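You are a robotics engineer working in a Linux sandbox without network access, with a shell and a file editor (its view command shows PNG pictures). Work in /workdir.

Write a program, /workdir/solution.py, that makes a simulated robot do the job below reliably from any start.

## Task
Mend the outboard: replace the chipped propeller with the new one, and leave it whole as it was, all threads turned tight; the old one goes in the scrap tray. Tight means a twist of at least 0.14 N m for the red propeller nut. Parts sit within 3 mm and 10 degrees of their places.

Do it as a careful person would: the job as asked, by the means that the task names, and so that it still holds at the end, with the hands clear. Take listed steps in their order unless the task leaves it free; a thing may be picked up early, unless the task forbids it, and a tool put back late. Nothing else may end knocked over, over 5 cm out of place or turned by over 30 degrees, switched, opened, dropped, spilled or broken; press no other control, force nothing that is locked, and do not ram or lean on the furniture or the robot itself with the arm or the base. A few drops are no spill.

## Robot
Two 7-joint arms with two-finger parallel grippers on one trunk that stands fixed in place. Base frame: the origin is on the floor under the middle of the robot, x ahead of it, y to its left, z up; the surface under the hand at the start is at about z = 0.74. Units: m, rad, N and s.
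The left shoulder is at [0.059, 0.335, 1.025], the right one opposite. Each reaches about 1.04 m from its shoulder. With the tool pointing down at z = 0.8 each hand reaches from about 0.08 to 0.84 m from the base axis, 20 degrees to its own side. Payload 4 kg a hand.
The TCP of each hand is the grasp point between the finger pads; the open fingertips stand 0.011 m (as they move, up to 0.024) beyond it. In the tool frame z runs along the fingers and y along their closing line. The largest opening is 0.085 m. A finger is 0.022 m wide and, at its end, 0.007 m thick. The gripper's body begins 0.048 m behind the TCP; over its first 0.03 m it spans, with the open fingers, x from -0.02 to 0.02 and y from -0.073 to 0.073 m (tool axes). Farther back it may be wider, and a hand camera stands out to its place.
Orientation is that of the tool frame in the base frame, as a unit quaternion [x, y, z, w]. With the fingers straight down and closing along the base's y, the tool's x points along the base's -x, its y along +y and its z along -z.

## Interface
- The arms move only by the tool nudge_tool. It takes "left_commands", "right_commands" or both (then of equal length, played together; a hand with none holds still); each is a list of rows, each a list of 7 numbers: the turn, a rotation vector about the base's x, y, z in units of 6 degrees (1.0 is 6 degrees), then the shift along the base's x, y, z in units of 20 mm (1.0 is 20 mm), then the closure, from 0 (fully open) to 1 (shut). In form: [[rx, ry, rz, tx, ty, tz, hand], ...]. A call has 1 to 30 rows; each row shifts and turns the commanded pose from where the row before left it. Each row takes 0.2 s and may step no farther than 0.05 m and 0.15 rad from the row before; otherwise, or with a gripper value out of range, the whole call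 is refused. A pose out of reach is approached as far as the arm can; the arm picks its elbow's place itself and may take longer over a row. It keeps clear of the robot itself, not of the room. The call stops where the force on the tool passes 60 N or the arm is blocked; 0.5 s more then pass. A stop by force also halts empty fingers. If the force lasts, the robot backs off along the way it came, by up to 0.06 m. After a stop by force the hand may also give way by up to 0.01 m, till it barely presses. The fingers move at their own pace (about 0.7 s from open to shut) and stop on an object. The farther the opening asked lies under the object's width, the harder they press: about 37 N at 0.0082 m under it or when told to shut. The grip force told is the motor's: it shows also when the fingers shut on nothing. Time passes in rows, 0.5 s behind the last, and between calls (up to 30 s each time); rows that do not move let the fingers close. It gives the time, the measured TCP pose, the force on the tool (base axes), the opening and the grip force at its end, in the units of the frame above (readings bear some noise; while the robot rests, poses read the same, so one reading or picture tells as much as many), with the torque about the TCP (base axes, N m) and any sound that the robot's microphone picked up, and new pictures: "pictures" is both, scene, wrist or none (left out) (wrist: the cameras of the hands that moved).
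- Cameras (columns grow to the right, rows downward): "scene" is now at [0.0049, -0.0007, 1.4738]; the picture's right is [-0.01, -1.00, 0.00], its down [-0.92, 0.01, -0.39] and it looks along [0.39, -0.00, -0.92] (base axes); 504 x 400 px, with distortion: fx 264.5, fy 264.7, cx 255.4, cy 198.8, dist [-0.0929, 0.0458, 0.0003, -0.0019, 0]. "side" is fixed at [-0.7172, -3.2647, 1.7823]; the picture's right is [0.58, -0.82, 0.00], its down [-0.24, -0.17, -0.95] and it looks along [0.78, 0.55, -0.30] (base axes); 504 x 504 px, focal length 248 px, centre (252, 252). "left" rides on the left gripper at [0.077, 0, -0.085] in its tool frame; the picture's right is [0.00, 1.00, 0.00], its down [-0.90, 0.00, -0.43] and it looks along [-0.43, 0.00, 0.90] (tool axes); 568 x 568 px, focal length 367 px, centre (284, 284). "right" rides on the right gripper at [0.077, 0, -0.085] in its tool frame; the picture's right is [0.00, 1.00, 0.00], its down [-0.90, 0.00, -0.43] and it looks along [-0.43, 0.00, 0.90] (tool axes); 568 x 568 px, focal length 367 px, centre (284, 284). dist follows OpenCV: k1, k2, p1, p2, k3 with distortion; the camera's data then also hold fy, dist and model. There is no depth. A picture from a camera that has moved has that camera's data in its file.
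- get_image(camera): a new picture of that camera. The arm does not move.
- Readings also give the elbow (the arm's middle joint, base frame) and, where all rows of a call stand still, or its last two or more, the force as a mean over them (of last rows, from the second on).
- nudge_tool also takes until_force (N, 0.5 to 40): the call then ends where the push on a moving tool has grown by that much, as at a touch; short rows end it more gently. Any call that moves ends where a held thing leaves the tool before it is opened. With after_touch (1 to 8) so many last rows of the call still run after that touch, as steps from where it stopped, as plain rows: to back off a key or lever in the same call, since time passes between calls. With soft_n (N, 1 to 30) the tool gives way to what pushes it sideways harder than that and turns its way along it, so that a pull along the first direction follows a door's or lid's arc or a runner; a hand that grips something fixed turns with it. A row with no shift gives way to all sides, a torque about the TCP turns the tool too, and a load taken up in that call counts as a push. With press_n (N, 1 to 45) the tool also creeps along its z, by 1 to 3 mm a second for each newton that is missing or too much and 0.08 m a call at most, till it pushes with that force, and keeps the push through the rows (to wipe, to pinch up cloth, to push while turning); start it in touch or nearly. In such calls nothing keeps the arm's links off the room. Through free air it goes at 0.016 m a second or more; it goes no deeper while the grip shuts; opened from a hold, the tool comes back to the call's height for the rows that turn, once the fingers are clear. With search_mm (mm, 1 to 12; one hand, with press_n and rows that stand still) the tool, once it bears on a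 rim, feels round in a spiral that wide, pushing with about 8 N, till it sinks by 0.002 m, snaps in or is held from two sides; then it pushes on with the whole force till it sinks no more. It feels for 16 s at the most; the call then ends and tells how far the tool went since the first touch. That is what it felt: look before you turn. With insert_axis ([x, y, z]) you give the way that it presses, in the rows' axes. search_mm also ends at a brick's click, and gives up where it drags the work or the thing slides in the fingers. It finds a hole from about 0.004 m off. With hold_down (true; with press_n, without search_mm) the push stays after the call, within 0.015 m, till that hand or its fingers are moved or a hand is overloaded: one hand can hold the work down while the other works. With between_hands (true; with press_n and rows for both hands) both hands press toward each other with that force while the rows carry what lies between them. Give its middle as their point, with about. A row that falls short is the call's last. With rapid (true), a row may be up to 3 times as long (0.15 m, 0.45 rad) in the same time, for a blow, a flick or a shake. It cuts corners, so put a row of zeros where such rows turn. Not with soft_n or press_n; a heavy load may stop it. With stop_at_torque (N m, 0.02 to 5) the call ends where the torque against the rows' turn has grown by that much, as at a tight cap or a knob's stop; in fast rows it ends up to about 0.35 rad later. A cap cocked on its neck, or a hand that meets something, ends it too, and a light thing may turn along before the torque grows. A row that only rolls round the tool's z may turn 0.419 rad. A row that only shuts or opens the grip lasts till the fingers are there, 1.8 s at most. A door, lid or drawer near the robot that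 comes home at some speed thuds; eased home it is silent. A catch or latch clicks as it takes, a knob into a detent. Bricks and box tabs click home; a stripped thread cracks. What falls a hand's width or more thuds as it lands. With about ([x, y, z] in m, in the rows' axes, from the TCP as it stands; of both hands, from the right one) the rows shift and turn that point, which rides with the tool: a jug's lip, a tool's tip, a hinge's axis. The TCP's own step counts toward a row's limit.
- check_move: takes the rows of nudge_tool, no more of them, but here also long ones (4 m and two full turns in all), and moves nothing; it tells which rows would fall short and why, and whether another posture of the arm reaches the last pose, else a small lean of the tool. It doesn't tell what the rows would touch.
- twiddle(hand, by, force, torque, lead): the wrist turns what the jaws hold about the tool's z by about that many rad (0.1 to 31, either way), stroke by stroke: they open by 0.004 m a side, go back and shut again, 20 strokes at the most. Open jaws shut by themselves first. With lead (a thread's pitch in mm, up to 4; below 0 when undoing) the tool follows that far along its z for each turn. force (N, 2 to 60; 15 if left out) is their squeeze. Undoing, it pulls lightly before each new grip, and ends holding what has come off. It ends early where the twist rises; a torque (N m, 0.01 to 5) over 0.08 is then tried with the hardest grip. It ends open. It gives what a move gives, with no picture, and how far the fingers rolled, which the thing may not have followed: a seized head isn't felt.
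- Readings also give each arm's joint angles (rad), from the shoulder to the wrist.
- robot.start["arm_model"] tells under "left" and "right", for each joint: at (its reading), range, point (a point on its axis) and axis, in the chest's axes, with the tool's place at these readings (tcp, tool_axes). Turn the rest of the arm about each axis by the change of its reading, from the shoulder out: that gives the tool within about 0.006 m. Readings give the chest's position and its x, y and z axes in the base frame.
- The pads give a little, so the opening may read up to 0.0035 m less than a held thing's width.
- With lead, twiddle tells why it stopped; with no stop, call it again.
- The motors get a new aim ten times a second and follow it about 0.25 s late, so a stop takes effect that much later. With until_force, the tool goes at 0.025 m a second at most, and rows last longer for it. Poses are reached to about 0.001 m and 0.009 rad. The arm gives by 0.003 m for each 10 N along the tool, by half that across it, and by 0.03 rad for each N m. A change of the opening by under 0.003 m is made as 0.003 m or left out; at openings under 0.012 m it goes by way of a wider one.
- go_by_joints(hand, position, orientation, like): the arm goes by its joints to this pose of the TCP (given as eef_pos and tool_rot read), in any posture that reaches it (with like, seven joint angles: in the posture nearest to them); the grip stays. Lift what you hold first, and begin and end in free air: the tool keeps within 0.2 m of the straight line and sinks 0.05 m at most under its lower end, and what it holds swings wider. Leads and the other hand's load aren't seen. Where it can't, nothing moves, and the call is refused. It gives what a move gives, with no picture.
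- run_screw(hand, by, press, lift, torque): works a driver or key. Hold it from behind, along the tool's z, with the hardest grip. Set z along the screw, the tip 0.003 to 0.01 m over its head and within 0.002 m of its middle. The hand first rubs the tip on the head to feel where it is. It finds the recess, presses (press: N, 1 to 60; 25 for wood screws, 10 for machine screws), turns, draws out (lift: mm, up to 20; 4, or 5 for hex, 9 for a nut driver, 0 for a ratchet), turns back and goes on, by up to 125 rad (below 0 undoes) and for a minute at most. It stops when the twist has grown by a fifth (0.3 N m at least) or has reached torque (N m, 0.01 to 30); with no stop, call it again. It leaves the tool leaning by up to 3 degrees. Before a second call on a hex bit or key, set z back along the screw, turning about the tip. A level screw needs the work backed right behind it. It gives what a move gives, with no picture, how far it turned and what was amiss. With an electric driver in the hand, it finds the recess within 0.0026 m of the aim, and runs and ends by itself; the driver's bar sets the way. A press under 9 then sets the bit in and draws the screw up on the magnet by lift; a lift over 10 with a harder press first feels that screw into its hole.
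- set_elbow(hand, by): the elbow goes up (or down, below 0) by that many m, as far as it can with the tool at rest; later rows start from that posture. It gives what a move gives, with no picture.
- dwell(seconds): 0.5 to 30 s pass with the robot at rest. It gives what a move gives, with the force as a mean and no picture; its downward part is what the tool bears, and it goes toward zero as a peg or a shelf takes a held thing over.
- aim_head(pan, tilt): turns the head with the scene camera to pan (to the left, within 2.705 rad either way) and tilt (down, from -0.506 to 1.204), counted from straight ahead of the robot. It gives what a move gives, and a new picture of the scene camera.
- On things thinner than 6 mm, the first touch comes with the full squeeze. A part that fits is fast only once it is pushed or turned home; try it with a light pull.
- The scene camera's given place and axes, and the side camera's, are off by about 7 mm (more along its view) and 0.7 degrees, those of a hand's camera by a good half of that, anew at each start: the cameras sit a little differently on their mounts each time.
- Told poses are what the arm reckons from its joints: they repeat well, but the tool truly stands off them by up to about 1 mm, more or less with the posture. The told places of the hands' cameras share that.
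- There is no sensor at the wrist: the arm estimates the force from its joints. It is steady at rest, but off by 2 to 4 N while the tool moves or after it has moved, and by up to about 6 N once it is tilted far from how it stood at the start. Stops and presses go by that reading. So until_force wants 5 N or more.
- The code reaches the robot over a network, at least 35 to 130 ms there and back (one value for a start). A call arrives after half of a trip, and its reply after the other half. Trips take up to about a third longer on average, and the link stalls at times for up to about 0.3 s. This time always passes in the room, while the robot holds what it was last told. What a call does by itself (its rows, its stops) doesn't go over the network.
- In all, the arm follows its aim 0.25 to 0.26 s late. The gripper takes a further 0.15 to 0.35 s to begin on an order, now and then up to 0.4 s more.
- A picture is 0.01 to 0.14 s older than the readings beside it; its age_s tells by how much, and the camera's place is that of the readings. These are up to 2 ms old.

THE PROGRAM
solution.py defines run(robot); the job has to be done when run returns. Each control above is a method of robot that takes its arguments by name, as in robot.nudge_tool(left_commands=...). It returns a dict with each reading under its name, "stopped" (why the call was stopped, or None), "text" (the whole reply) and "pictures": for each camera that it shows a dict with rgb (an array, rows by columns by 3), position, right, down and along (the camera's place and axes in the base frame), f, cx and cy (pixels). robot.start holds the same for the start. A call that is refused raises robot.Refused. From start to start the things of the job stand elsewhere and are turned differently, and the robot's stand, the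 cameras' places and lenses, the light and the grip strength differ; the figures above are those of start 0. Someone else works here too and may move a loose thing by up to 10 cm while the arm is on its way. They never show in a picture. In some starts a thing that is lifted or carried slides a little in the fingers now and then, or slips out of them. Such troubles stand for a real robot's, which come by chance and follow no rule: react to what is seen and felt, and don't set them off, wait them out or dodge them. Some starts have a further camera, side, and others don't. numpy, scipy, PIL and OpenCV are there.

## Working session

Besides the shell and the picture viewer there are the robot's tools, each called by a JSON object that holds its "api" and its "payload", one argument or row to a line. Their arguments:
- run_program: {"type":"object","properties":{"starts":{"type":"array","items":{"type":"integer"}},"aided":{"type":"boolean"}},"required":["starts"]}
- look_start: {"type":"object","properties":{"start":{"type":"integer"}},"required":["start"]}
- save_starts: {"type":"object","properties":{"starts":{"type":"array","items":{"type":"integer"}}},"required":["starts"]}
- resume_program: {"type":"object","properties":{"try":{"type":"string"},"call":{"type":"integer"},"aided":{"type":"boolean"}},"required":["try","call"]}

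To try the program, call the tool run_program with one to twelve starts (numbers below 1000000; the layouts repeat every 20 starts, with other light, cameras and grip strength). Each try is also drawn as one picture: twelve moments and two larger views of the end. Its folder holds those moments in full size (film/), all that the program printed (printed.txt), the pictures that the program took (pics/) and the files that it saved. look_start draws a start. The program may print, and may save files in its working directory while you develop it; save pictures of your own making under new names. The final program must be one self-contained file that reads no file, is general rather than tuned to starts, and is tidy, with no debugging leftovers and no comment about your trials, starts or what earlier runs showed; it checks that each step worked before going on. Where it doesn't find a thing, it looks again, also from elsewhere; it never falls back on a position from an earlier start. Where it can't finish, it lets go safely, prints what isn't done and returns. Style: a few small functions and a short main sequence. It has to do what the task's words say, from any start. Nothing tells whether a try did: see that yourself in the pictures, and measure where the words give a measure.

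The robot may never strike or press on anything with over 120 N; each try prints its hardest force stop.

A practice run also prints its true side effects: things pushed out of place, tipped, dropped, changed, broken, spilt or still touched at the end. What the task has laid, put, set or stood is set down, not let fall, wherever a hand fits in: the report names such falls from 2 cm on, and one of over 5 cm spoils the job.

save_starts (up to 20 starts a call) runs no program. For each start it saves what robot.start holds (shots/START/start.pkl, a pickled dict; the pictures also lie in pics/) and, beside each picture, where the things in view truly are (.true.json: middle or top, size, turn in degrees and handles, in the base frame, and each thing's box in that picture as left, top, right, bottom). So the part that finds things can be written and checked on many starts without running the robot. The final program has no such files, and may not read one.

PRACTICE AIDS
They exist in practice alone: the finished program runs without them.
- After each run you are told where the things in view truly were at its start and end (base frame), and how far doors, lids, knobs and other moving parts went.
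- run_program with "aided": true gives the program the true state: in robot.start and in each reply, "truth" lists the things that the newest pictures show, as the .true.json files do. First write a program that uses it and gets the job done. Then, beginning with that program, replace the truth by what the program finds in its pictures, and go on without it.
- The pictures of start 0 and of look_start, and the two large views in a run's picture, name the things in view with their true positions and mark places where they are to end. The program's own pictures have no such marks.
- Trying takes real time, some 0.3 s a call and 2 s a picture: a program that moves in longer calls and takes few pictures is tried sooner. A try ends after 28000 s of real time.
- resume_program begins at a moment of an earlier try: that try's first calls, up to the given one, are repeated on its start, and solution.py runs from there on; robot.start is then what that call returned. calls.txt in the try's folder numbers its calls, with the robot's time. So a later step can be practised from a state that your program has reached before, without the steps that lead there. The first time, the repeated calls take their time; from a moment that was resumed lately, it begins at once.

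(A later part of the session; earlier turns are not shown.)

View /workdir/m0.png

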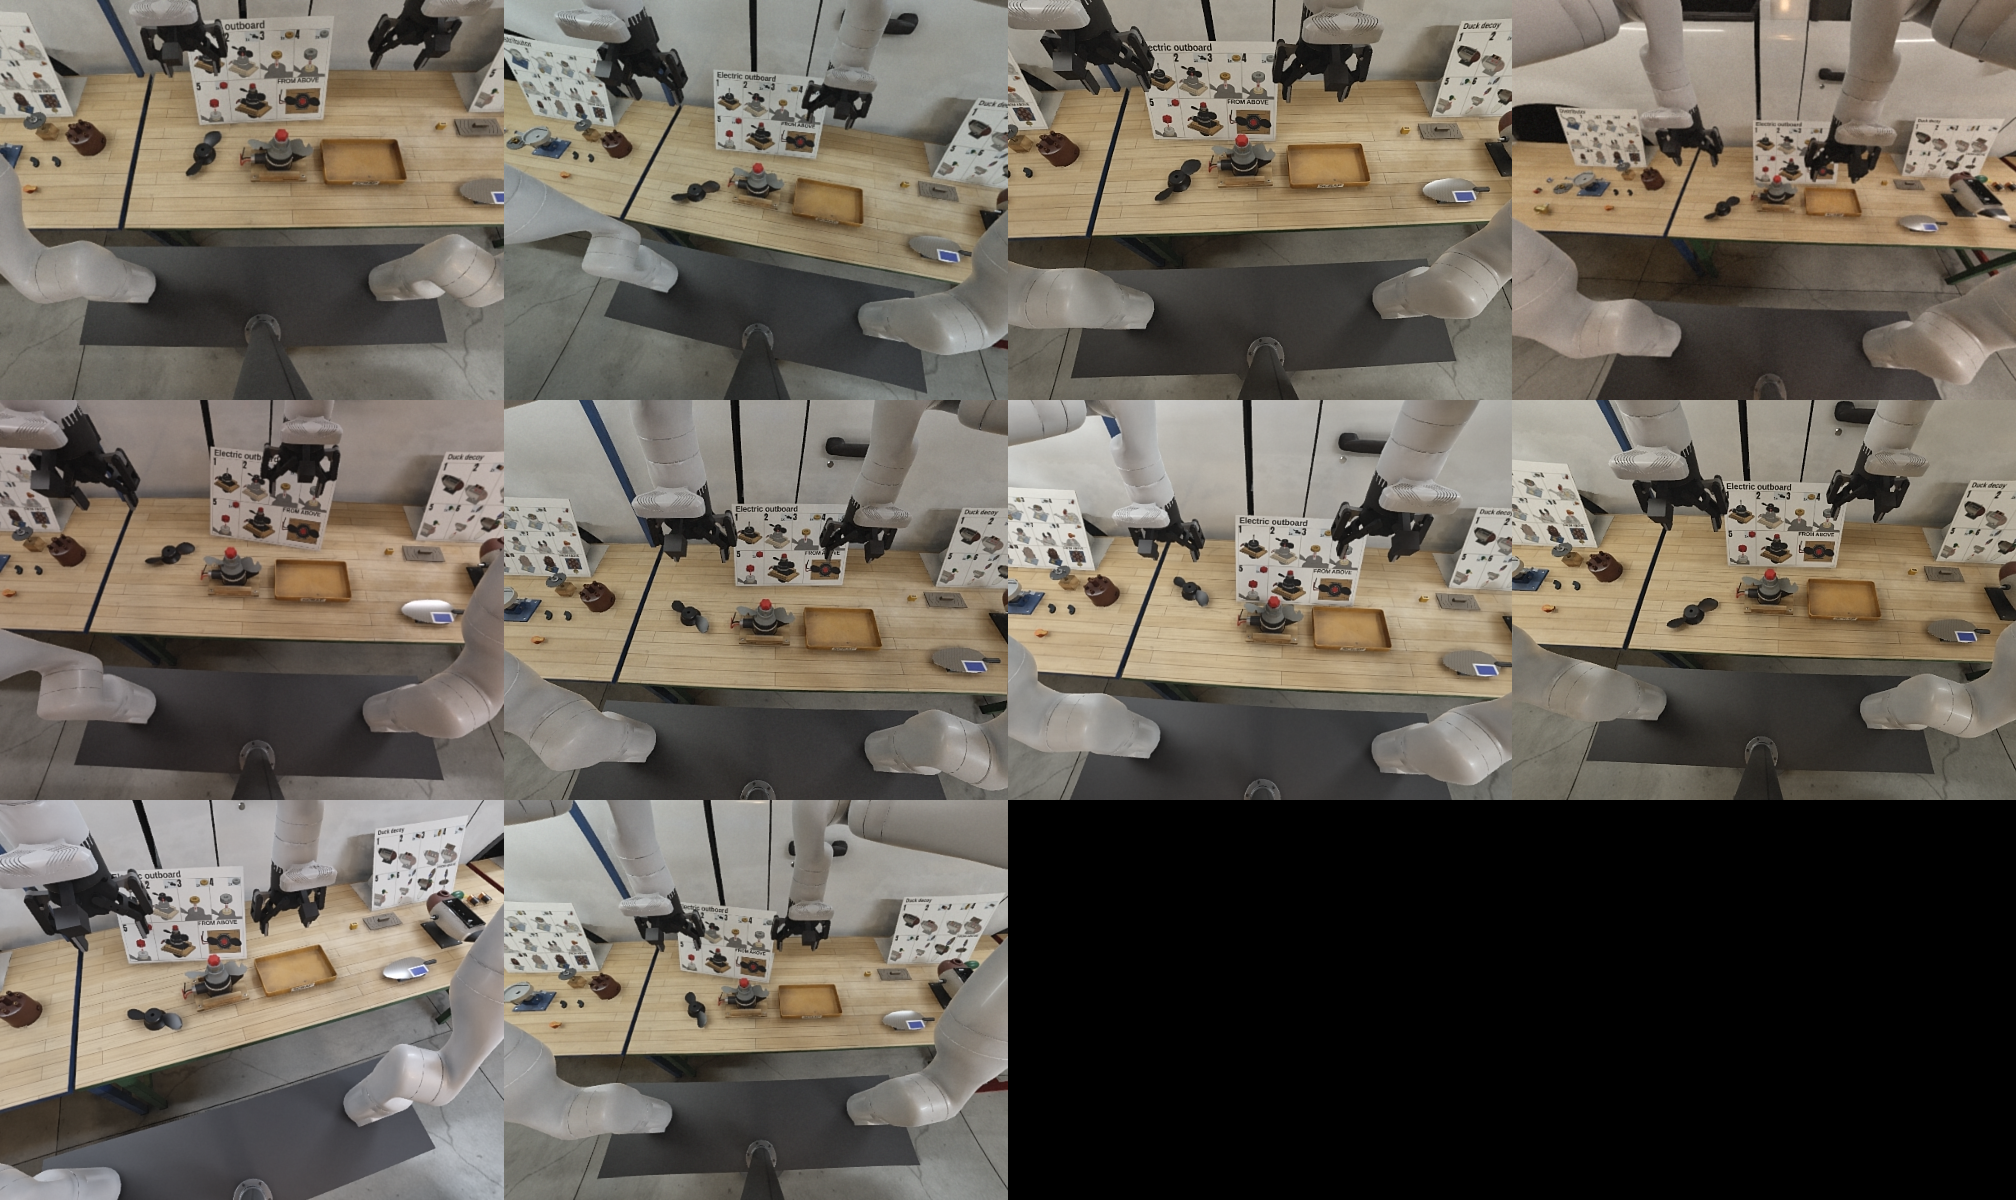

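View /workdir/m1.png

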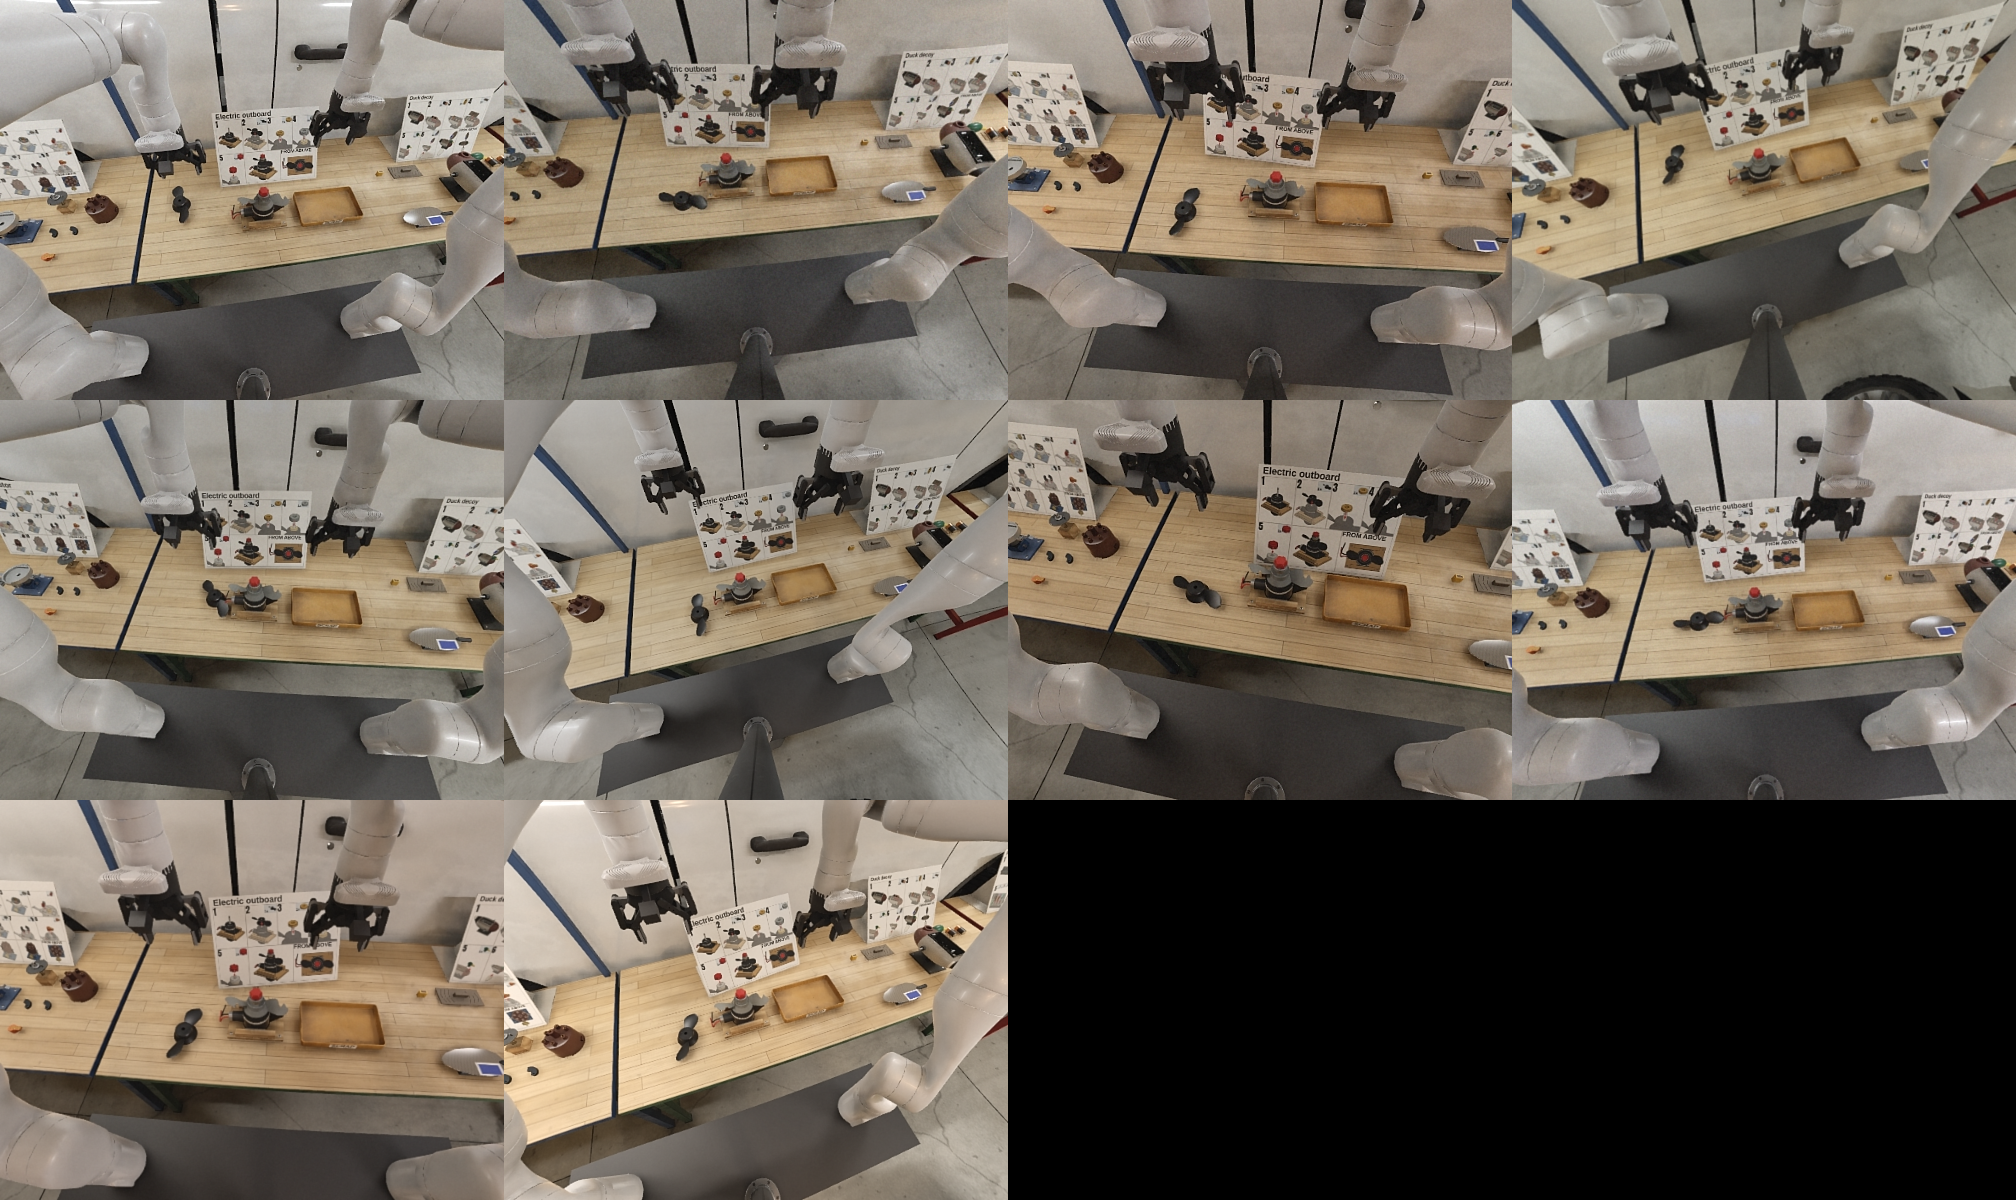

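```bash
mkdir -p /workdir/dev; cd /workdir; cat > dev/base.py <<'EOF'
import numpy as np, cv2
from scipy.spatial.transform import Rotation as Rot

DOWN = Rot.from_quat([0, 1, 0, 0])

def down(yaw=0.0, pitch=0.0):
    return Rot.from_euler('z', yaw) * Rot.from_euler('y', -pitch) * DOWN

class Arm:
    def __init__(s, robot, side):
        s.robot, s.side, s.r = robot, side, robot.start
        s.grip = 0.0
    @property
    def pos(s): return np.array(s.r[s.side + '_eef_pos'])
    @property
    def rot(s): return Rot.from_quat(s.r[s.side + '_tool_rot'])
    @property
    def force(s): return np.array(s.r[s.side + '_wrist_force'])
    @property
    def torque(s): return np.array(s.r[s.side + '_wrist_torque'])
    @property
    def width(s): return s.r[s.side + '_grip_width']
    def rows(s, rows, **kw):
        s.r = s.robot.nudge_tool(**{s.side + '_commands': [list(map(float, r)) for r in rows]}, **kw)
        return s.r
    def go(s, pos=None, rot=None, grip=None, step=0.03, hold=0, **kw):
        if grip is not None: s.grip = grip
        d = np.zeros(3) if pos is None else np.array(pos) - s.pos
        w = np.zeros(3) if rot is None else (rot * s.rot.inv()).as_rotvec()
        n = max(1, int(np.ceil(max(np.linalg.norm(d) / step, np.linalg.norm(w) / 0.14))))
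        row = [*(w / n / np.radians(6)), *(d / n / 0.02), s.grip]
        rows = [row] * n + [[0] * 6 + [s.grip]] * hold
        while len(rows) > 30:
            s.rows(rows[:30]); rows = rows[30:]
        return s.rows(rows, **kw)
    def show(s, tag=''):
        print(tag, s.side, 'pos', s.pos, 'rpy', np.round(np.degrees((s.rot * DOWN.inv()).as_rotvec()), 2), 'F', s.force, 'T', s.torque, 'w', s.width, 'gf', s.r[s.side + '_gripper_force'], 'stop', s.r['stopped'], 't', s.r['clock'])
    def look(s):
        r = s.robot.get_image(camera=s.side)
        return r['pictures'][s.side]

def truth(r, name):
    for t in r['truth']:
        if t['name'] == name and 'centre' in t: return t
EOF
cat > dev/e1.py <<'EOF'
def run(robot):
    L = Arm(robot, 'left'); R = Arm(robot, 'right')
    print(robot.start['truth'])
    S = np.array([0.423, -0.055, 0.0])
    R.go([0.40, -0.42, 1.1]); R.show()
    L.go([0.45, 0.0, 1.03], down(0, 0.6)); L.show(); print(L.r['text']); L.look()
    L.go([0.52, 0.1, 0.98], down(0, 0.7)); L.show(); L.look()
    L.go([0.52, -0.1, 0.98], down(0, 0.7)); L.show(); L.look()
    L.go([0.423, -0.055, 1.0], down(0, 0)); L.show(); L.look()
    L.go([0.423, -0.055, 0.94], down(0, 0)); L.show(); L.look()
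    L.go([0.46, -0.055, 0.95], down(0, 0)); L.show(); L.look()
    L.go([0.35, -0.055, 0.95], down(0, 0.0)); L.show()
    L.go([0.37, -0.055, 0.89], down(0, 0.7)); L.show(); L.look()
    L.go([0.35, -0.055, 0.98], down(0, 0.0)); L.show()
    L.go([0.459, 0.179, 0.98], down(0, 0.0)); L.show()
    L.go([0.459, 0.179, 0.82], down(0, 0.0)); L.show(); L.look()
    L.go([0.50, 0.179, 0.84], down(0, -0.3)); L.show(); L.look()
    print(L.r['text'])
EOF
cat dev/base.py dev/e1.py > solution.py
```

```text
(no output)
```

{"api": "run_program", "payload": {
  "starts": [0],
  "aided": true
}}

```text
start 0: the program ran to its end; ended at 23 s after 22 calls; force stops 0; side effects: none; picture: runs/002_start0/film.png
truly, at the start (base frame, m): new propeller middle [0.459, 0.179, 0.757], turned 160.0 degrees; brass thrust washer middle [0.423, -0.055, 0.866], turned -90.0 degrees; zinc anode middle [0.423, -0.055, 0.877], turned -90.0 degrees; red propeller nut middle [0.423, -0.055, 0.893], turned -90.0 degrees; chipped propeller middle [0.423, -0.055, 0.845], turned -90.0 degrees; scrap tray top [0.423, -0.317, 0.743], turned 90.0 degrees; scrap tray middle [0.423, -0.317, 0.755], turned -90.0 degrees; electric outboard leaflet middle [0.681, -0.001, 0.873], turned -87.0 degrees
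truly, at the end (base frame, m): new propeller middle [0.459, 0.179, 0.757], turned 160.0 degrees; zinc anode middle [0.423, -0.055, 0.877], turned -90.0 degrees; red propeller nut middle [0.423, -0.055, 0.893], turned -90.0 degrees; chipped propeller middle [0.423, -0.055, 0.845], turned -90.0 degrees; scrap tray top [0.423, -0.317, 0.743], turned 90.0 degrees; electric outboard leaflet middle [0.681, -0.001, 0.873], turned -87.0 degrees; scrap tray middle [0.423, -0.317, 0.755], turned -90.0 degrees; distributor cap middle [0.513, 0.57, 0.79], turned -90.0 degrees; remote receiver middle [0.563, -0.62, 0.752], turned 0.0 degrees
nded pose is now the measured one
 left pos [0.4769 0.1028 1.0154] rpy [  0.12 -18.53   1.04] F [ 1.5 -0.8  1. ] T [0.14 0.23 0.12] w 0.0851 gf 0.1 stop stopped in row 4 (left hand): the arm was blocked (forearm on something outside); the commanded pose is now the measured one t 5.9
 left pos [ 0.5197 -0.1009  0.9801] rpy [  0.23 -39.99   0.12] F [ 1.1 -0.9 -0.5] T [0.21 0.09 0.14] w 0.0851 gf 0.2 stop None t 8.1
 left pos [ 0.4237 -0.0544  1.0004] rpy [-0.34 -0.34 -0.11] F [1.2 0.1 0.5] T [ 0.1   0.31 -0.06] w 0.0851 gf 0.2 stop None t 9.8
 left pos [ 0.4225 -0.0552  0.9395] rpy [0.11 0.46 0.  ] F [ 1.1 -0.2  1. ] T [-0.03  0.37 -0.01] w 0.0851 gf 0.0 stop None t 11.1
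 left pos [ 0.4608 -0.0546  0.9501] rpy [-0.11 -0.11 -0.11] F [-0.9 -1.7  1.5] T [ 0.13 -0.16  0.11] w 0.0851 gf 0.0 stop None t 12.1
 left pos [ 0.349  -0.0557  0.9501] rpy [-0.11 -0.46 -0.11] F [ 1.1 -1.2  1.3] T [0.21 0.08 0.13] w 0.0851 gf 0.1 stop None t 13.6
 left pos [ 0.3713 -0.0539  0.8903] rpy [  0.23 -39.62   0.35] F [ 1.1 -1.7  1.9] T [0.17 0.29 0.27] w 0.0851 gf 0.0 stop None t 15.2
 left pos [ 0.3491 -0.0558  0.9796] rpy [-0.34 -0.46  0.  ] F [0.9 0.4 0.8] T [ 0.06  0.15 -0.03] w 0.0851 gf 0.1 stop None t 17.1
 left pos [0.4584 0.1792 0.9802] rpy [-0.11  0.11 -0.11] F [ 1.5 -1.8  1. ] T [0.41 0.15 0.06] w 0.0851 gf 0.0 stop None t 19.5
 left pos [0.4591 0.1791 0.8192] rpy [0.23 0.34 0.  ] F [1.7 0.  3. ] T [0.17 0.34 0.05] w 0.0851 gf 0.2 stop None t 21.4
 left pos [0.5005 0.1797 0.8408] rpy [ 0.11 17.25  0.  ] F [ 0.3 -0.2  0.9] T [ 0.11 -0.16 -0.1 ] w 0.0851 gf 0.2 stop None t 22.7
clock: 22.7
left_eef_pos: [0.5005, 0.1797, 0.8408]
left_tool_rot: [0.0, 0.989, 0.001, -0.15]
left_wrist_force: [0.3, -0.2, 0.9]
left_wrist_torque: [0.11, -0.16, -0.1]
left_grip_width: 0.0851
left_gripper_force: 0.2
left_joint angles: [-0.197, 1.026, -0.986, 1.384, 0.641, 1.396, 2.327]
left_elbow: [0.4092, 0.4082, 1.2469]
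right_eef_pos: [0.3993, -0.4201, 1.1]
right_tool_rot: [0.0, 1.0, 0.0, 0.001]
right_wrist_force: [-2.7, 1.3, -0.9]
right_wrist_torque: [-0.11, -0.32, -0.01]
right_grip_width: 0.0851
right_gripper_force: 0.0
right_joint angles: [-1.295, 0.503, -1.621, 1.562, 0.503, 1.602, 2.826]
right_elbow: [0.1019, -0.523, 1.397]
left joints allow a turn about the tool's z of: [1.047, -6.283]
chest position: [-0.0001, 0.0001, 1.0246]
chest axes: [[1.0, 0.0, 0.0001], [0.0, 1.0, 0.0], [-0.0001, 0.0, 1.0]]
head pan, tilt: [-0.01, 1.175]
hardest press of base, trunk or arm so far: 72 N
stops so far: 2
```

```bash
cd /workdir; ls runs/002_start0 runs/002_start0/*/; cat runs/002_start0/printed.txt | cut -c1-400 | head -50; cat runs/002_start0/calls.txt | cut -c1-200
```

```text
runs/002_start0:
calls.txt
film
film.png
pics
printed.txt
solution.py

runs/002_start0/film/:
00_0s.png
01_0s.png
02_6s.png
03_6s.png
04_11s.png
05_11s.png
06_17s.png
07_17s.png
08_23s.png
09_23s.png
10_23s.png
11_23s.png

runs/002_start0/pics/:
000_left.json
000_left.png
000_right.json
000_right.png
000_scene.json
000_scene.png
000_side.json
000_side.png
003_left.json
003_left.png
006_left.json
006_left.png
008_left.json
008_left.png
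010_left.json
010_left.png
013_left.json
013_left.png
015_left.json
015_left.png
018_left.json
018_left.png
023_left.json
023_left.png
026_left.json
026_left.png
[{'name': 'new propeller', 'centre': [0.459, 0.179, 0.757], 'size': [0.184, 0.072, 0.034], 'yaw': 160.0, 'tilt': 0, 'foot_top_z': [0.74, 0.774]}, {'name': 'brass thrust washer', 'centre': [0.423, -0.055, 0.866], 'size': [0.029, 0.029, 0.008], 'yaw': -90.0, 'tilt': 0, 'foot_top_z': [0.862, 0.87]}, {'name': 'zinc anode', 'centre': [0.423, -0.055, 0.877], 'size': [0.037, 0.037, 0.014], 'yaw': -90.0, 
 right pos [ 0.3992 -0.4203  1.1002] rpy [ 0.23 -0.23  0.  ] F [-0.7  1.2 -1.4] T [-0.22 -0.06 -0.07] w 0.0851 gf 0.0 stop None t 1.8
 left pos [0.4449 0.1014 1.0622] rpy [-0.11 -7.11  0.8 ] F [0.8 0.  1. ] T [ 0.    0.04 -0.04] w 0.0851 gf 0.1 stop stopped in row 3 (left hand): the arm was blocked (forearm on something outside); the commanded pose is now the measured one t 3.7
clock: 3.7
left_eef_pos: [0.4449, 0.1014, 1.0622]
left_tool_rot: [-0.007, 0.998, -0.001, 0.062]
left_wrist_force: [0.8, 0.0, 1.0]
left_wrist_torque: [0.0, 0.04, -0.04]
left_grip_width: 0.0851
left_gripper_force: 0.1
left_joint angles: [-0.168, 0.487, -1.18, 1.489, 0.557, 1.4, 2.096]
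left_elbow: [0.2472, 0.3712, 1.4]
right_eef_pos: [0.3993, -0.42, 1.1]
right_tool_rot: [0.0, 1.0, 0.0, 0.001]
right_wrist_force: [-1.7, -0.2, -0.7]
right_wrist_torque: [0.14, -0.11, 0.09]
right_grip_width: 0.0851
right_gripper_force: 0.2
right_joint angles: [-1.295, 0.504, -1.62, 1.56, 0.503, 1.602, 2.826]
right_elbow: [0.102, -0.523, 1.396]
left joints allow a turn about the tool's z of: [1.396, -5.585]
the left forearm leant on something, up to 79 N
chest position: [0.0, 0.0001, 1.0246]
chest axes: [[1.0, 0.0, 0.0], [0.0, 1.0, 0.0], [0.0, 0.0, 1.0]]
head pan, tilt: [-0.01, 1.175]
hardest press of base, trunk or arm so far: 72 N
stops so far: 1
stopped in row 3 (left hand): the arm was blocked (forearm on something outside); the commanded pose is now the measured one
 left pos [0.4769 0.1028 1.0154] rpy [  0.12 -18.53   1.04] F [ 1.5 -0.8  1. ] T [0.14 0.23 0.12] w 0.0851 gf 0.1 stop stopped in row 4 (left hand): the arm was blocked (forearm on something outside); the commanded pose is now the measured one t 5.9
 left pos [ 0.5197 -0.1009  0.9801] rpy [  0.23 -39.99   0.12] F [ 1.1 -0.9 -0.5] T [0.21 0.09 0.14] w 0.0851 gf 0.2 stop None t 8.1
 left pos [ 0.4237 -0.0544  1.0004] rpy [-0.34 -0.34 -0.11] F [1.2 0.1 0.5] T [ 0.1   0.31 -0.06] w 0.0851 gf 0.2 stop None t 9.8
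 left pos [ 0.4225 -0.0552  0.9395] rpy [0.11 0.46 0.  ] F [ 1.1 -0.2  1. ] T [-0.03  0.37 -0.01] w 0.0851 gf 0.0 stop None t 11.1
 left pos [ 0.4608 -0.0546  0.9501] rpy [-0.11 -0.11 -0.11] F [-0.9 -1.7  1.5] T [ 0.13 -0.16  0.11] w 0.0851 gf 0.0 stop None t 12.1
 left pos [ 0.349  -0.0557  0.9501] rpy [-0.11 -0.46 -0.11] F [ 1.1 -1.2  1.3] T [0.21 0.08 0.13] w 0.0851 gf 0.1 stop None t 13.6
 left pos [ 0.3713 -0.0539  0.8903] rpy [  0.23 -39.62   0.35] F [ 1.1 -1.7  1.9] T [0.17 0.29 0.27] w 0.0851 gf 0.0 stop None t 15.2
 left pos [ 0.3491 -0.0558  0.9796] rpy [-0.34 -0.46  0.  ] F [0.9 0.4 0.8] T [ 0.06  0.15 -0.03] w 0.0851 gf 0.1 stop None t 17.1
 left pos [0.4584 0.1792 0.9802] rpy [-0.11  0.11 -0.11] F [ 1.5 -1.8  1. ] T [0.41 0.15 0.06] w 0.0851 gf 0.0 stop None t 19.5
 left pos [0.4591 0.1791 0.8192] rpy [0.23 0.34 0.  ] F [1.7 0.  3. ] T [0.17 0.34 0.05] w 0.0851 gf 0.2 stop None t 21.4
 left pos [0.5005 0.1797 0.8408] rpy [ 0.11 17.25  0.  ] F [ 0.3 -0.2  0.9] T [ 0.11 -0.16 -0.1 ] w 0.0851 gf 0.2 stop None t 22.7
clock: 22.7
left_eef_pos: [0.5005, 0.1797, 0.8408]
left_tool_rot: [0.0, 0.989, 0.001, -0.15]
left_wrist_force: [0.3, -0.2, 0.9]
left_wrist_torque: [0.11, -0.16, -0.1]
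left_grip_width: 0.0851
left_gripper_force: 0.2
left_joint angles: [-0.197, 1.026, -0.986, 1.384, 0.641, 1.396, 2.327]
left_elbow: [0.4092, 0.4082, 1.2469]
right_eef_pos: [0.3993, -0.4201, 1.1]
right_tool_rot: [0.0, 1.0, 0.0, 0.001]
1 1.8 s nudge_tool
2 3.7 s nudge_tool
3 3.8 s get_image
4 5.9 s nudge_tool
5 6.0 s get_image
6 8.1 s nudge_tool
7 8.2 s get_image
8 9.8 s nudge_tool
9 9.9 s get_image
10 11.1 s nudge_tool
11 11.2 s get_image
12 12.1 s nudge_tool
13 12.2 s get_image
14 13.6 s nudge_tool
15 15.2 s nudge_tool
16 15.3 s get_image
17 17.1 s nudge_tool
18 19.5 s nudge_tool
19 21.4 s nudge_tool
20 21.5 s get_image
21 22.7 s nudge_tool
22 22.7 s get_image
```

View /workdir/runs/002_start0/film.png

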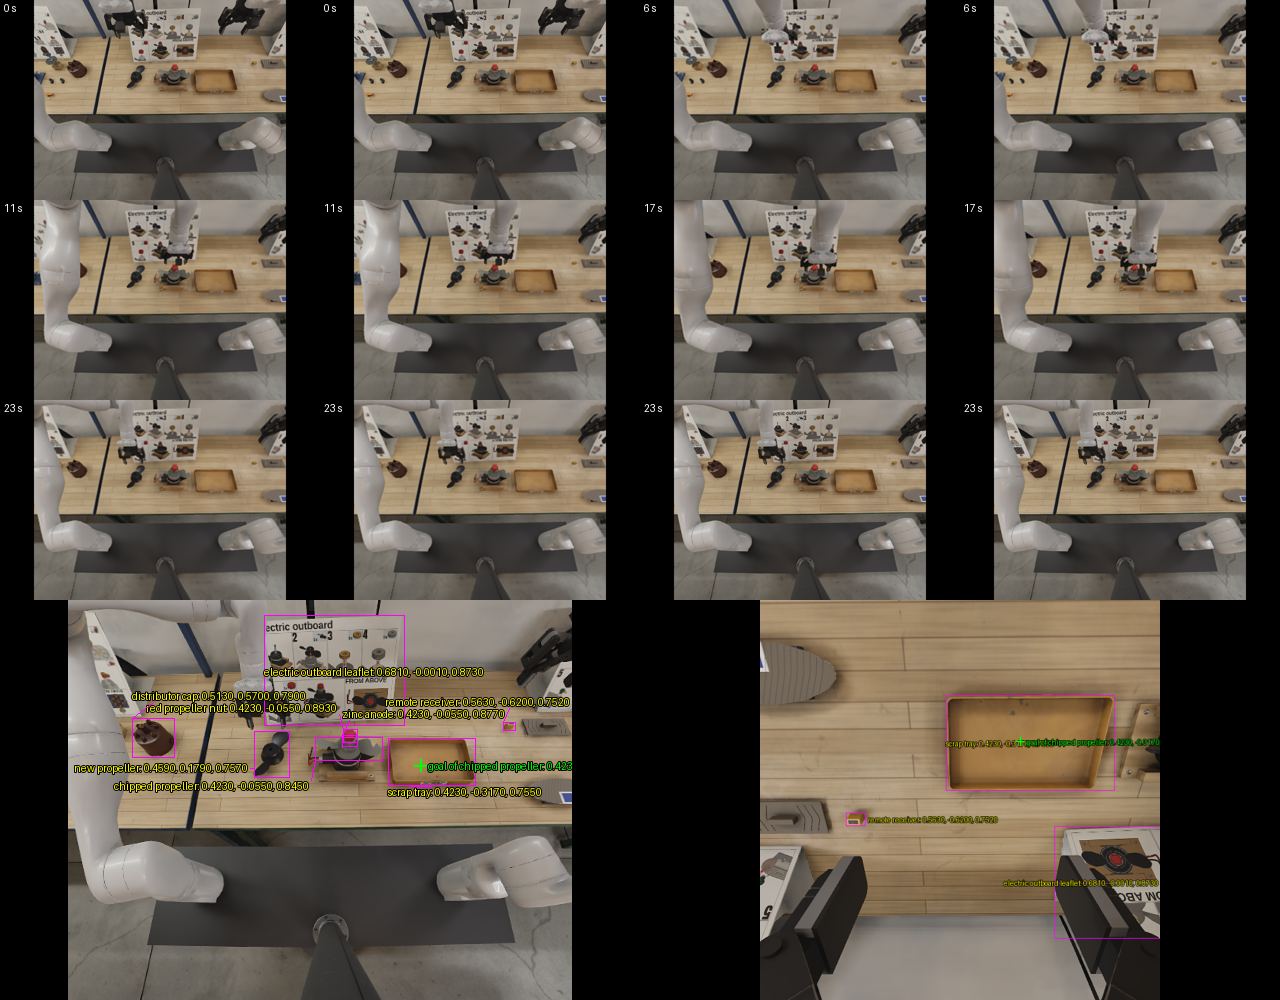

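```bash
cd /workdir; cat > dev/mont.py <<'EOF'
import sys
from PIL import Image, ImageDraw
# usage: mont.py out cols scale rot files...
out, cols, sc, rot = sys.argv[1], int(sys.argv[2]), float(sys.argv[3]), int(sys.argv[4])
ims = []
for f in sys.argv[5:]:
    crop = None
    if ':' in f:
        f, c = f.split(':'); crop = tuple(map(int, c.split(',')))
    im = Image.open(f).convert('RGB')
    if crop: im = im.crop(crop)
    if rot: im = im.rotate(rot)
    im = im.resize((int(im.width * sc), int(im.height * sc)), Image.LANCZOS)
    ImageDraw.Draw(im).text((3, 3), '/'.join(f.split('/')[-3::2]), fill=(255, 0, 255))
    ims.append(im)
w = max(i.width for i in ims); h = max(i.height for i in ims)
W = Image.new('RGB', (w * cols, h * ((len(ims) + cols - 1) // cols)))
for k, im in enumerate(ims): W.paste(im, ((k % cols) * w, (k // cols) * h))
W.save(out)
EOF
P=runs/002_start0/pics; python3 dev/mont.py m0.png 3 1 180 $P/00[368]_left.png $P/01*_left.png $P/02*_left.png
python3 dev/mont.py m1.png 3 3.5 0 shots/{0,1,3,5,8,10}/pics/000_side.png:0,130,180,330
```

```text
(no output)
```

View /workdir/m0.png

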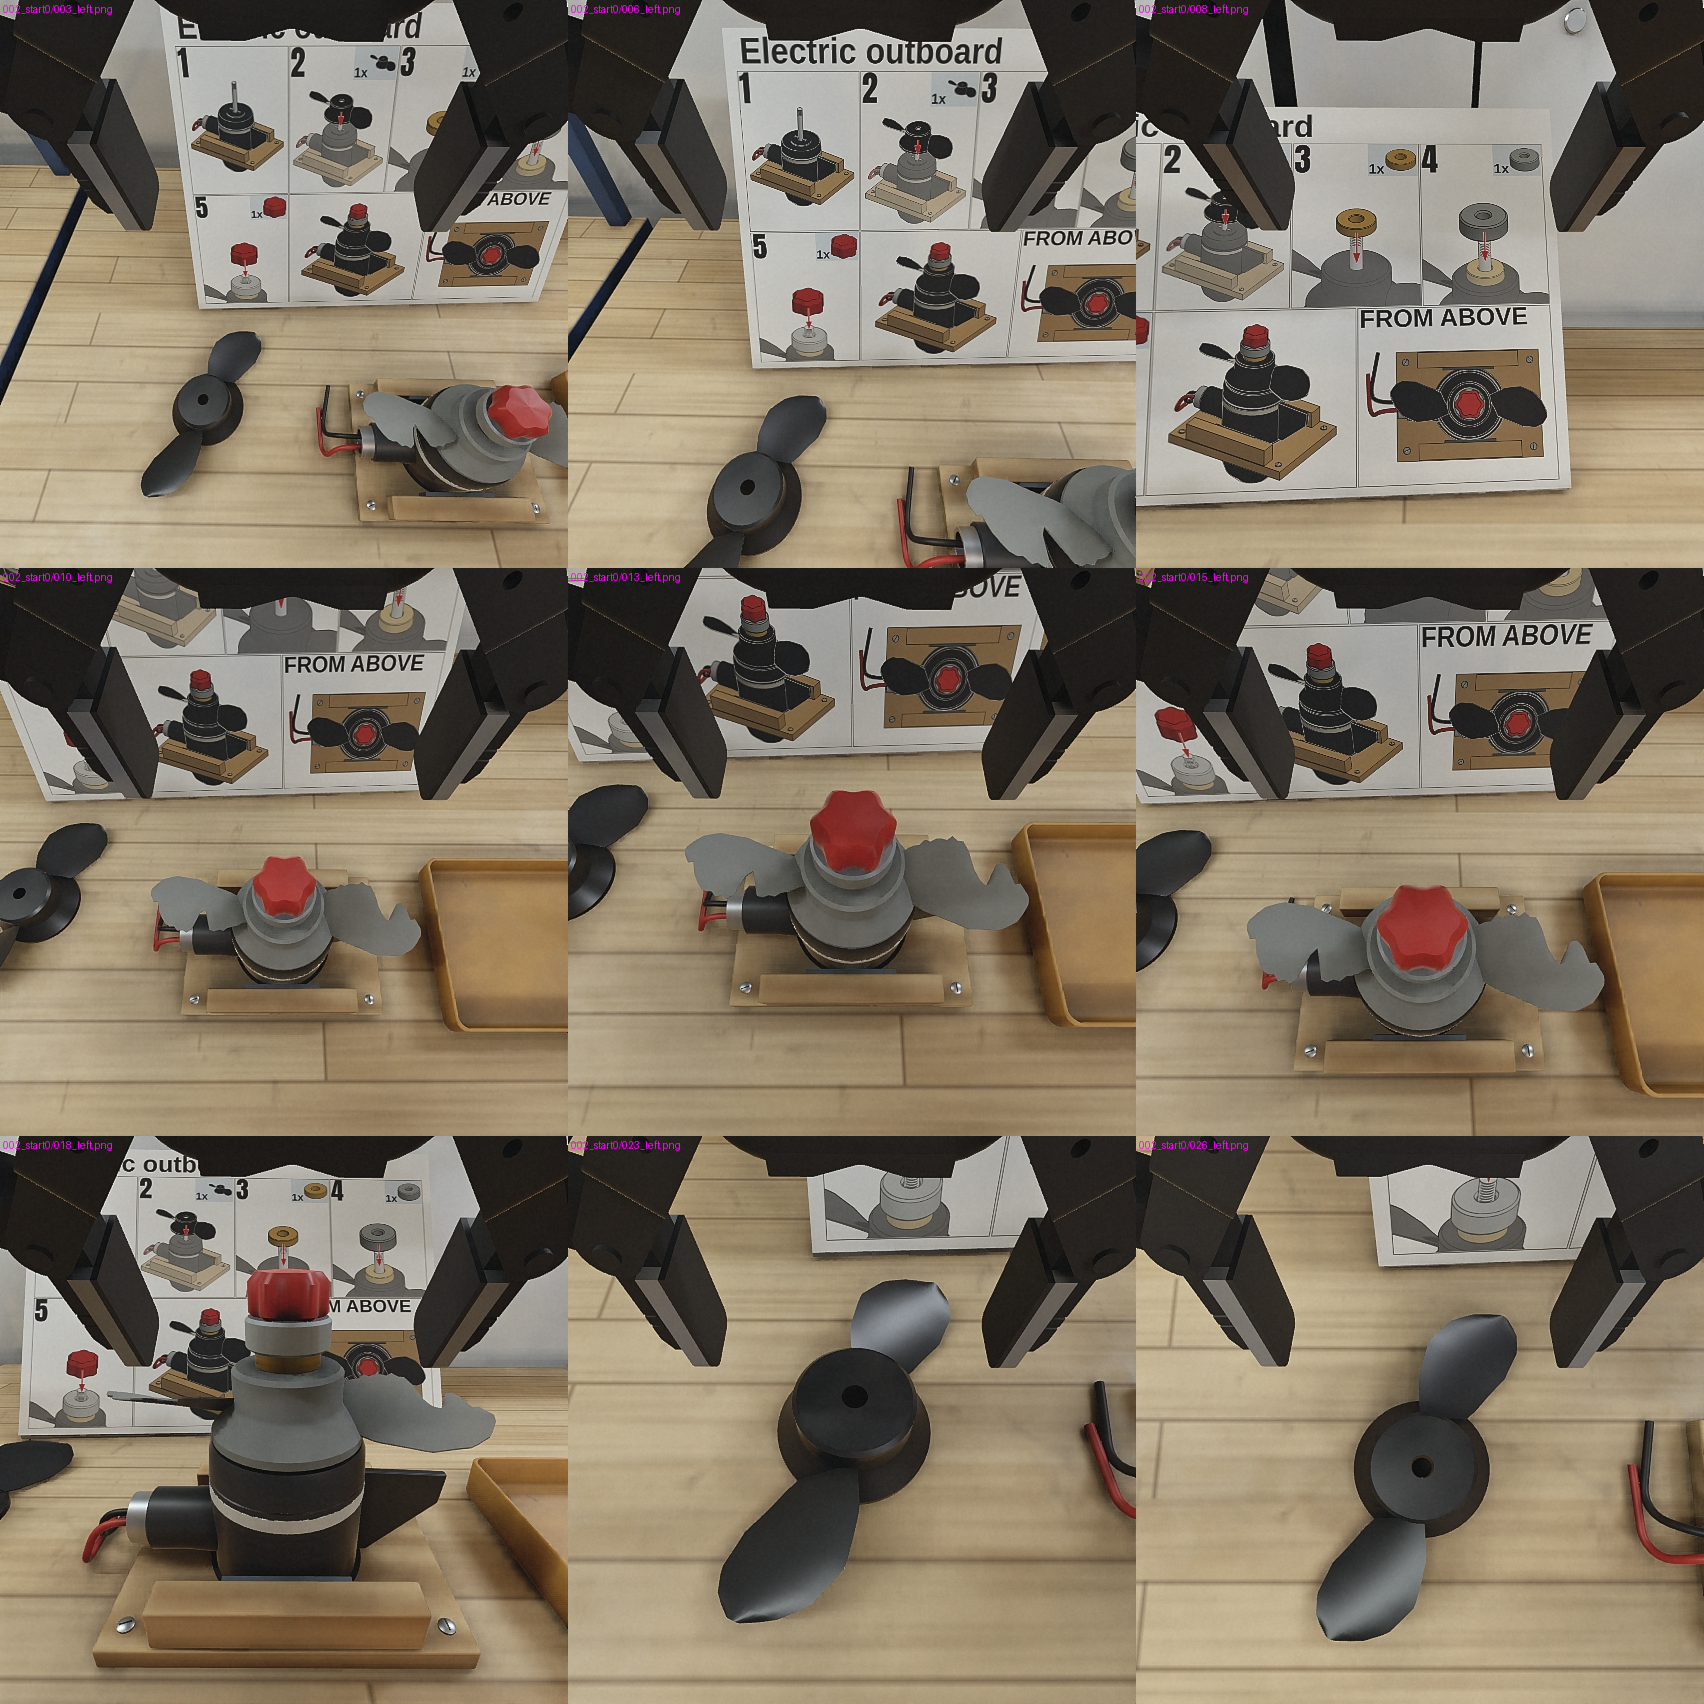

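View /workdir/m1.png

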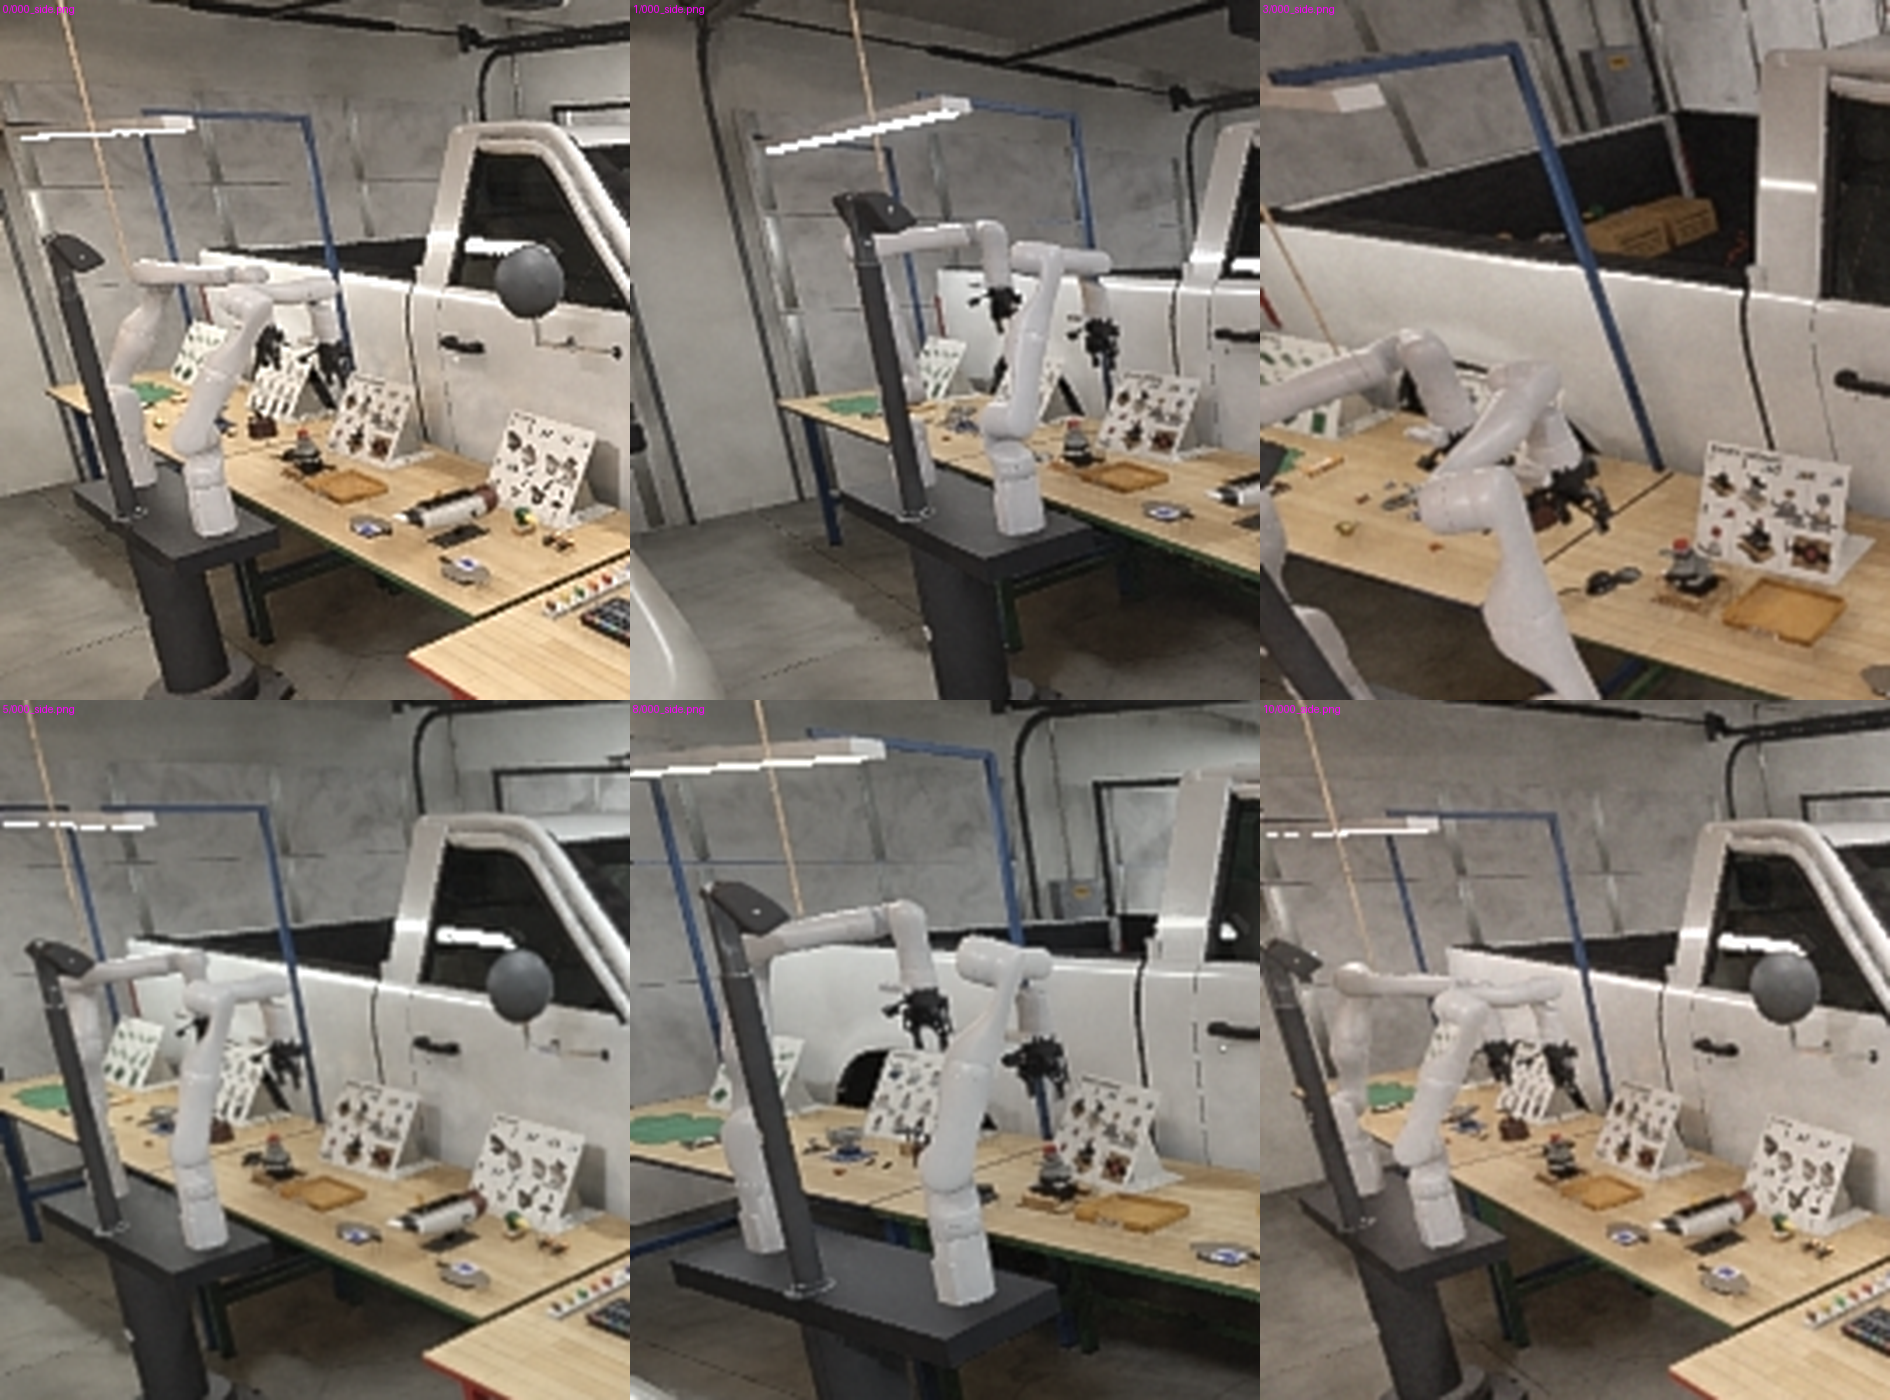

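```bash
cd /workdir; cat > dev/e2.py <<'EOF'
def run(robot):
    for pan, tilt in [(0.0, 0.2), (0.9, 0.2), (0.9, -0.4), (1.6, 0.1), (-0.9, 0.1), (0, -0.5)]:
        r = robot.aim_head(pan=pan, tilt=tilt)
EOF
cat dev/base.py dev/e2.py > solution.py
```

```text
(no output)
```

{"api": "run_program", "payload": {
  "starts": [0,3]
}}

```text
start 0: the program ran to its end; ended at 11 s after 6 calls; force stops 0; side effects: none; picture: runs/003_start0/film.png
truly, at the start (base frame, m): new propeller middle [0.459, 0.179, 0.757], turned 160.0 degrees; brass thrust washer middle [0.423, -0.055, 0.866], turned -90.0 degrees; zinc anode middle [0.423, -0.055, 0.877], turned -90.0 degrees; red propeller nut middle [0.423, -0.055, 0.893], turned -90.0 degrees; chipped propeller middle [0.423, -0.055, 0.845], turned -90.0 degrees; scrap tray top [0.423, -0.317, 0.743], turned 90.0 degrees; scrap tray middle [0.423, -0.317, 0.755], turned -90.0 degrees; electric outboard leaflet middle [0.681, -0.001, 0.873], turned -87.0 degrees
truly, at the end (base frame, m): new propeller middle [0.459, 0.179, 0.757], turned 160.0 degrees; brass thrust washer middle [0.423, -0.055, 0.866], turned -90.0 degrees; zinc anode middle [0.423, -0.055, 0.877], turned -90.0 degrees; red propeller nut middle [0.423, -0.055, 0.893], turned -90.0 degrees; chipped propeller middle [0.423, -0.055, 0.845], turned -90.0 degrees; scrap tray top [0.423, -0.317, 0.743], turned 90.0 degrees; scrap tray middle [0.423, -0.317, 0.755], turned -90.0 degrees; electric outboard leaflet middle [0.681, -0.001, 0.873], turned -87.0 degrees

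start 3: the program ran to its end; ended at 11 s after 6 calls; force stops 0; side effects: none; picture: runs/003_start3/film.png
truly, at the start (base frame, m): new propeller middle [0.564, 0.236, 0.757], turned -41.0 degrees; brass thrust washer middle [0.623, -0.005, 0.866], turned -90.0 degrees; zinc anode middle [0.623, -0.005, 0.877], turned -90.0 degrees; red propeller nut middle [0.623, -0.005, 0.893], turned -90.0 degrees; chipped propeller middle [0.623, -0.005, 0.845], turned -90.0 degrees; scrap tray top [0.623, -0.267, 0.743], turned 90.0 degrees
truly, at the end (base frame, m): new propeller middle [0.564, 0.236, 0.757], turned -41.0 degrees; brass thrust washer middle [0.623, -0.005, 0.866], turned -90.0 degrees; zinc anode middle [0.623, -0.005, 0.877], turned -90.0 degrees; red propeller nut middle [0.623, -0.005, 0.893], turned -90.0 degrees; chipped propeller middle [0.623, -0.005, 0.845], turned -90.0 degrees; scrap tray top [0.623, -0.267, 0.743], turned 90.0 degrees
```

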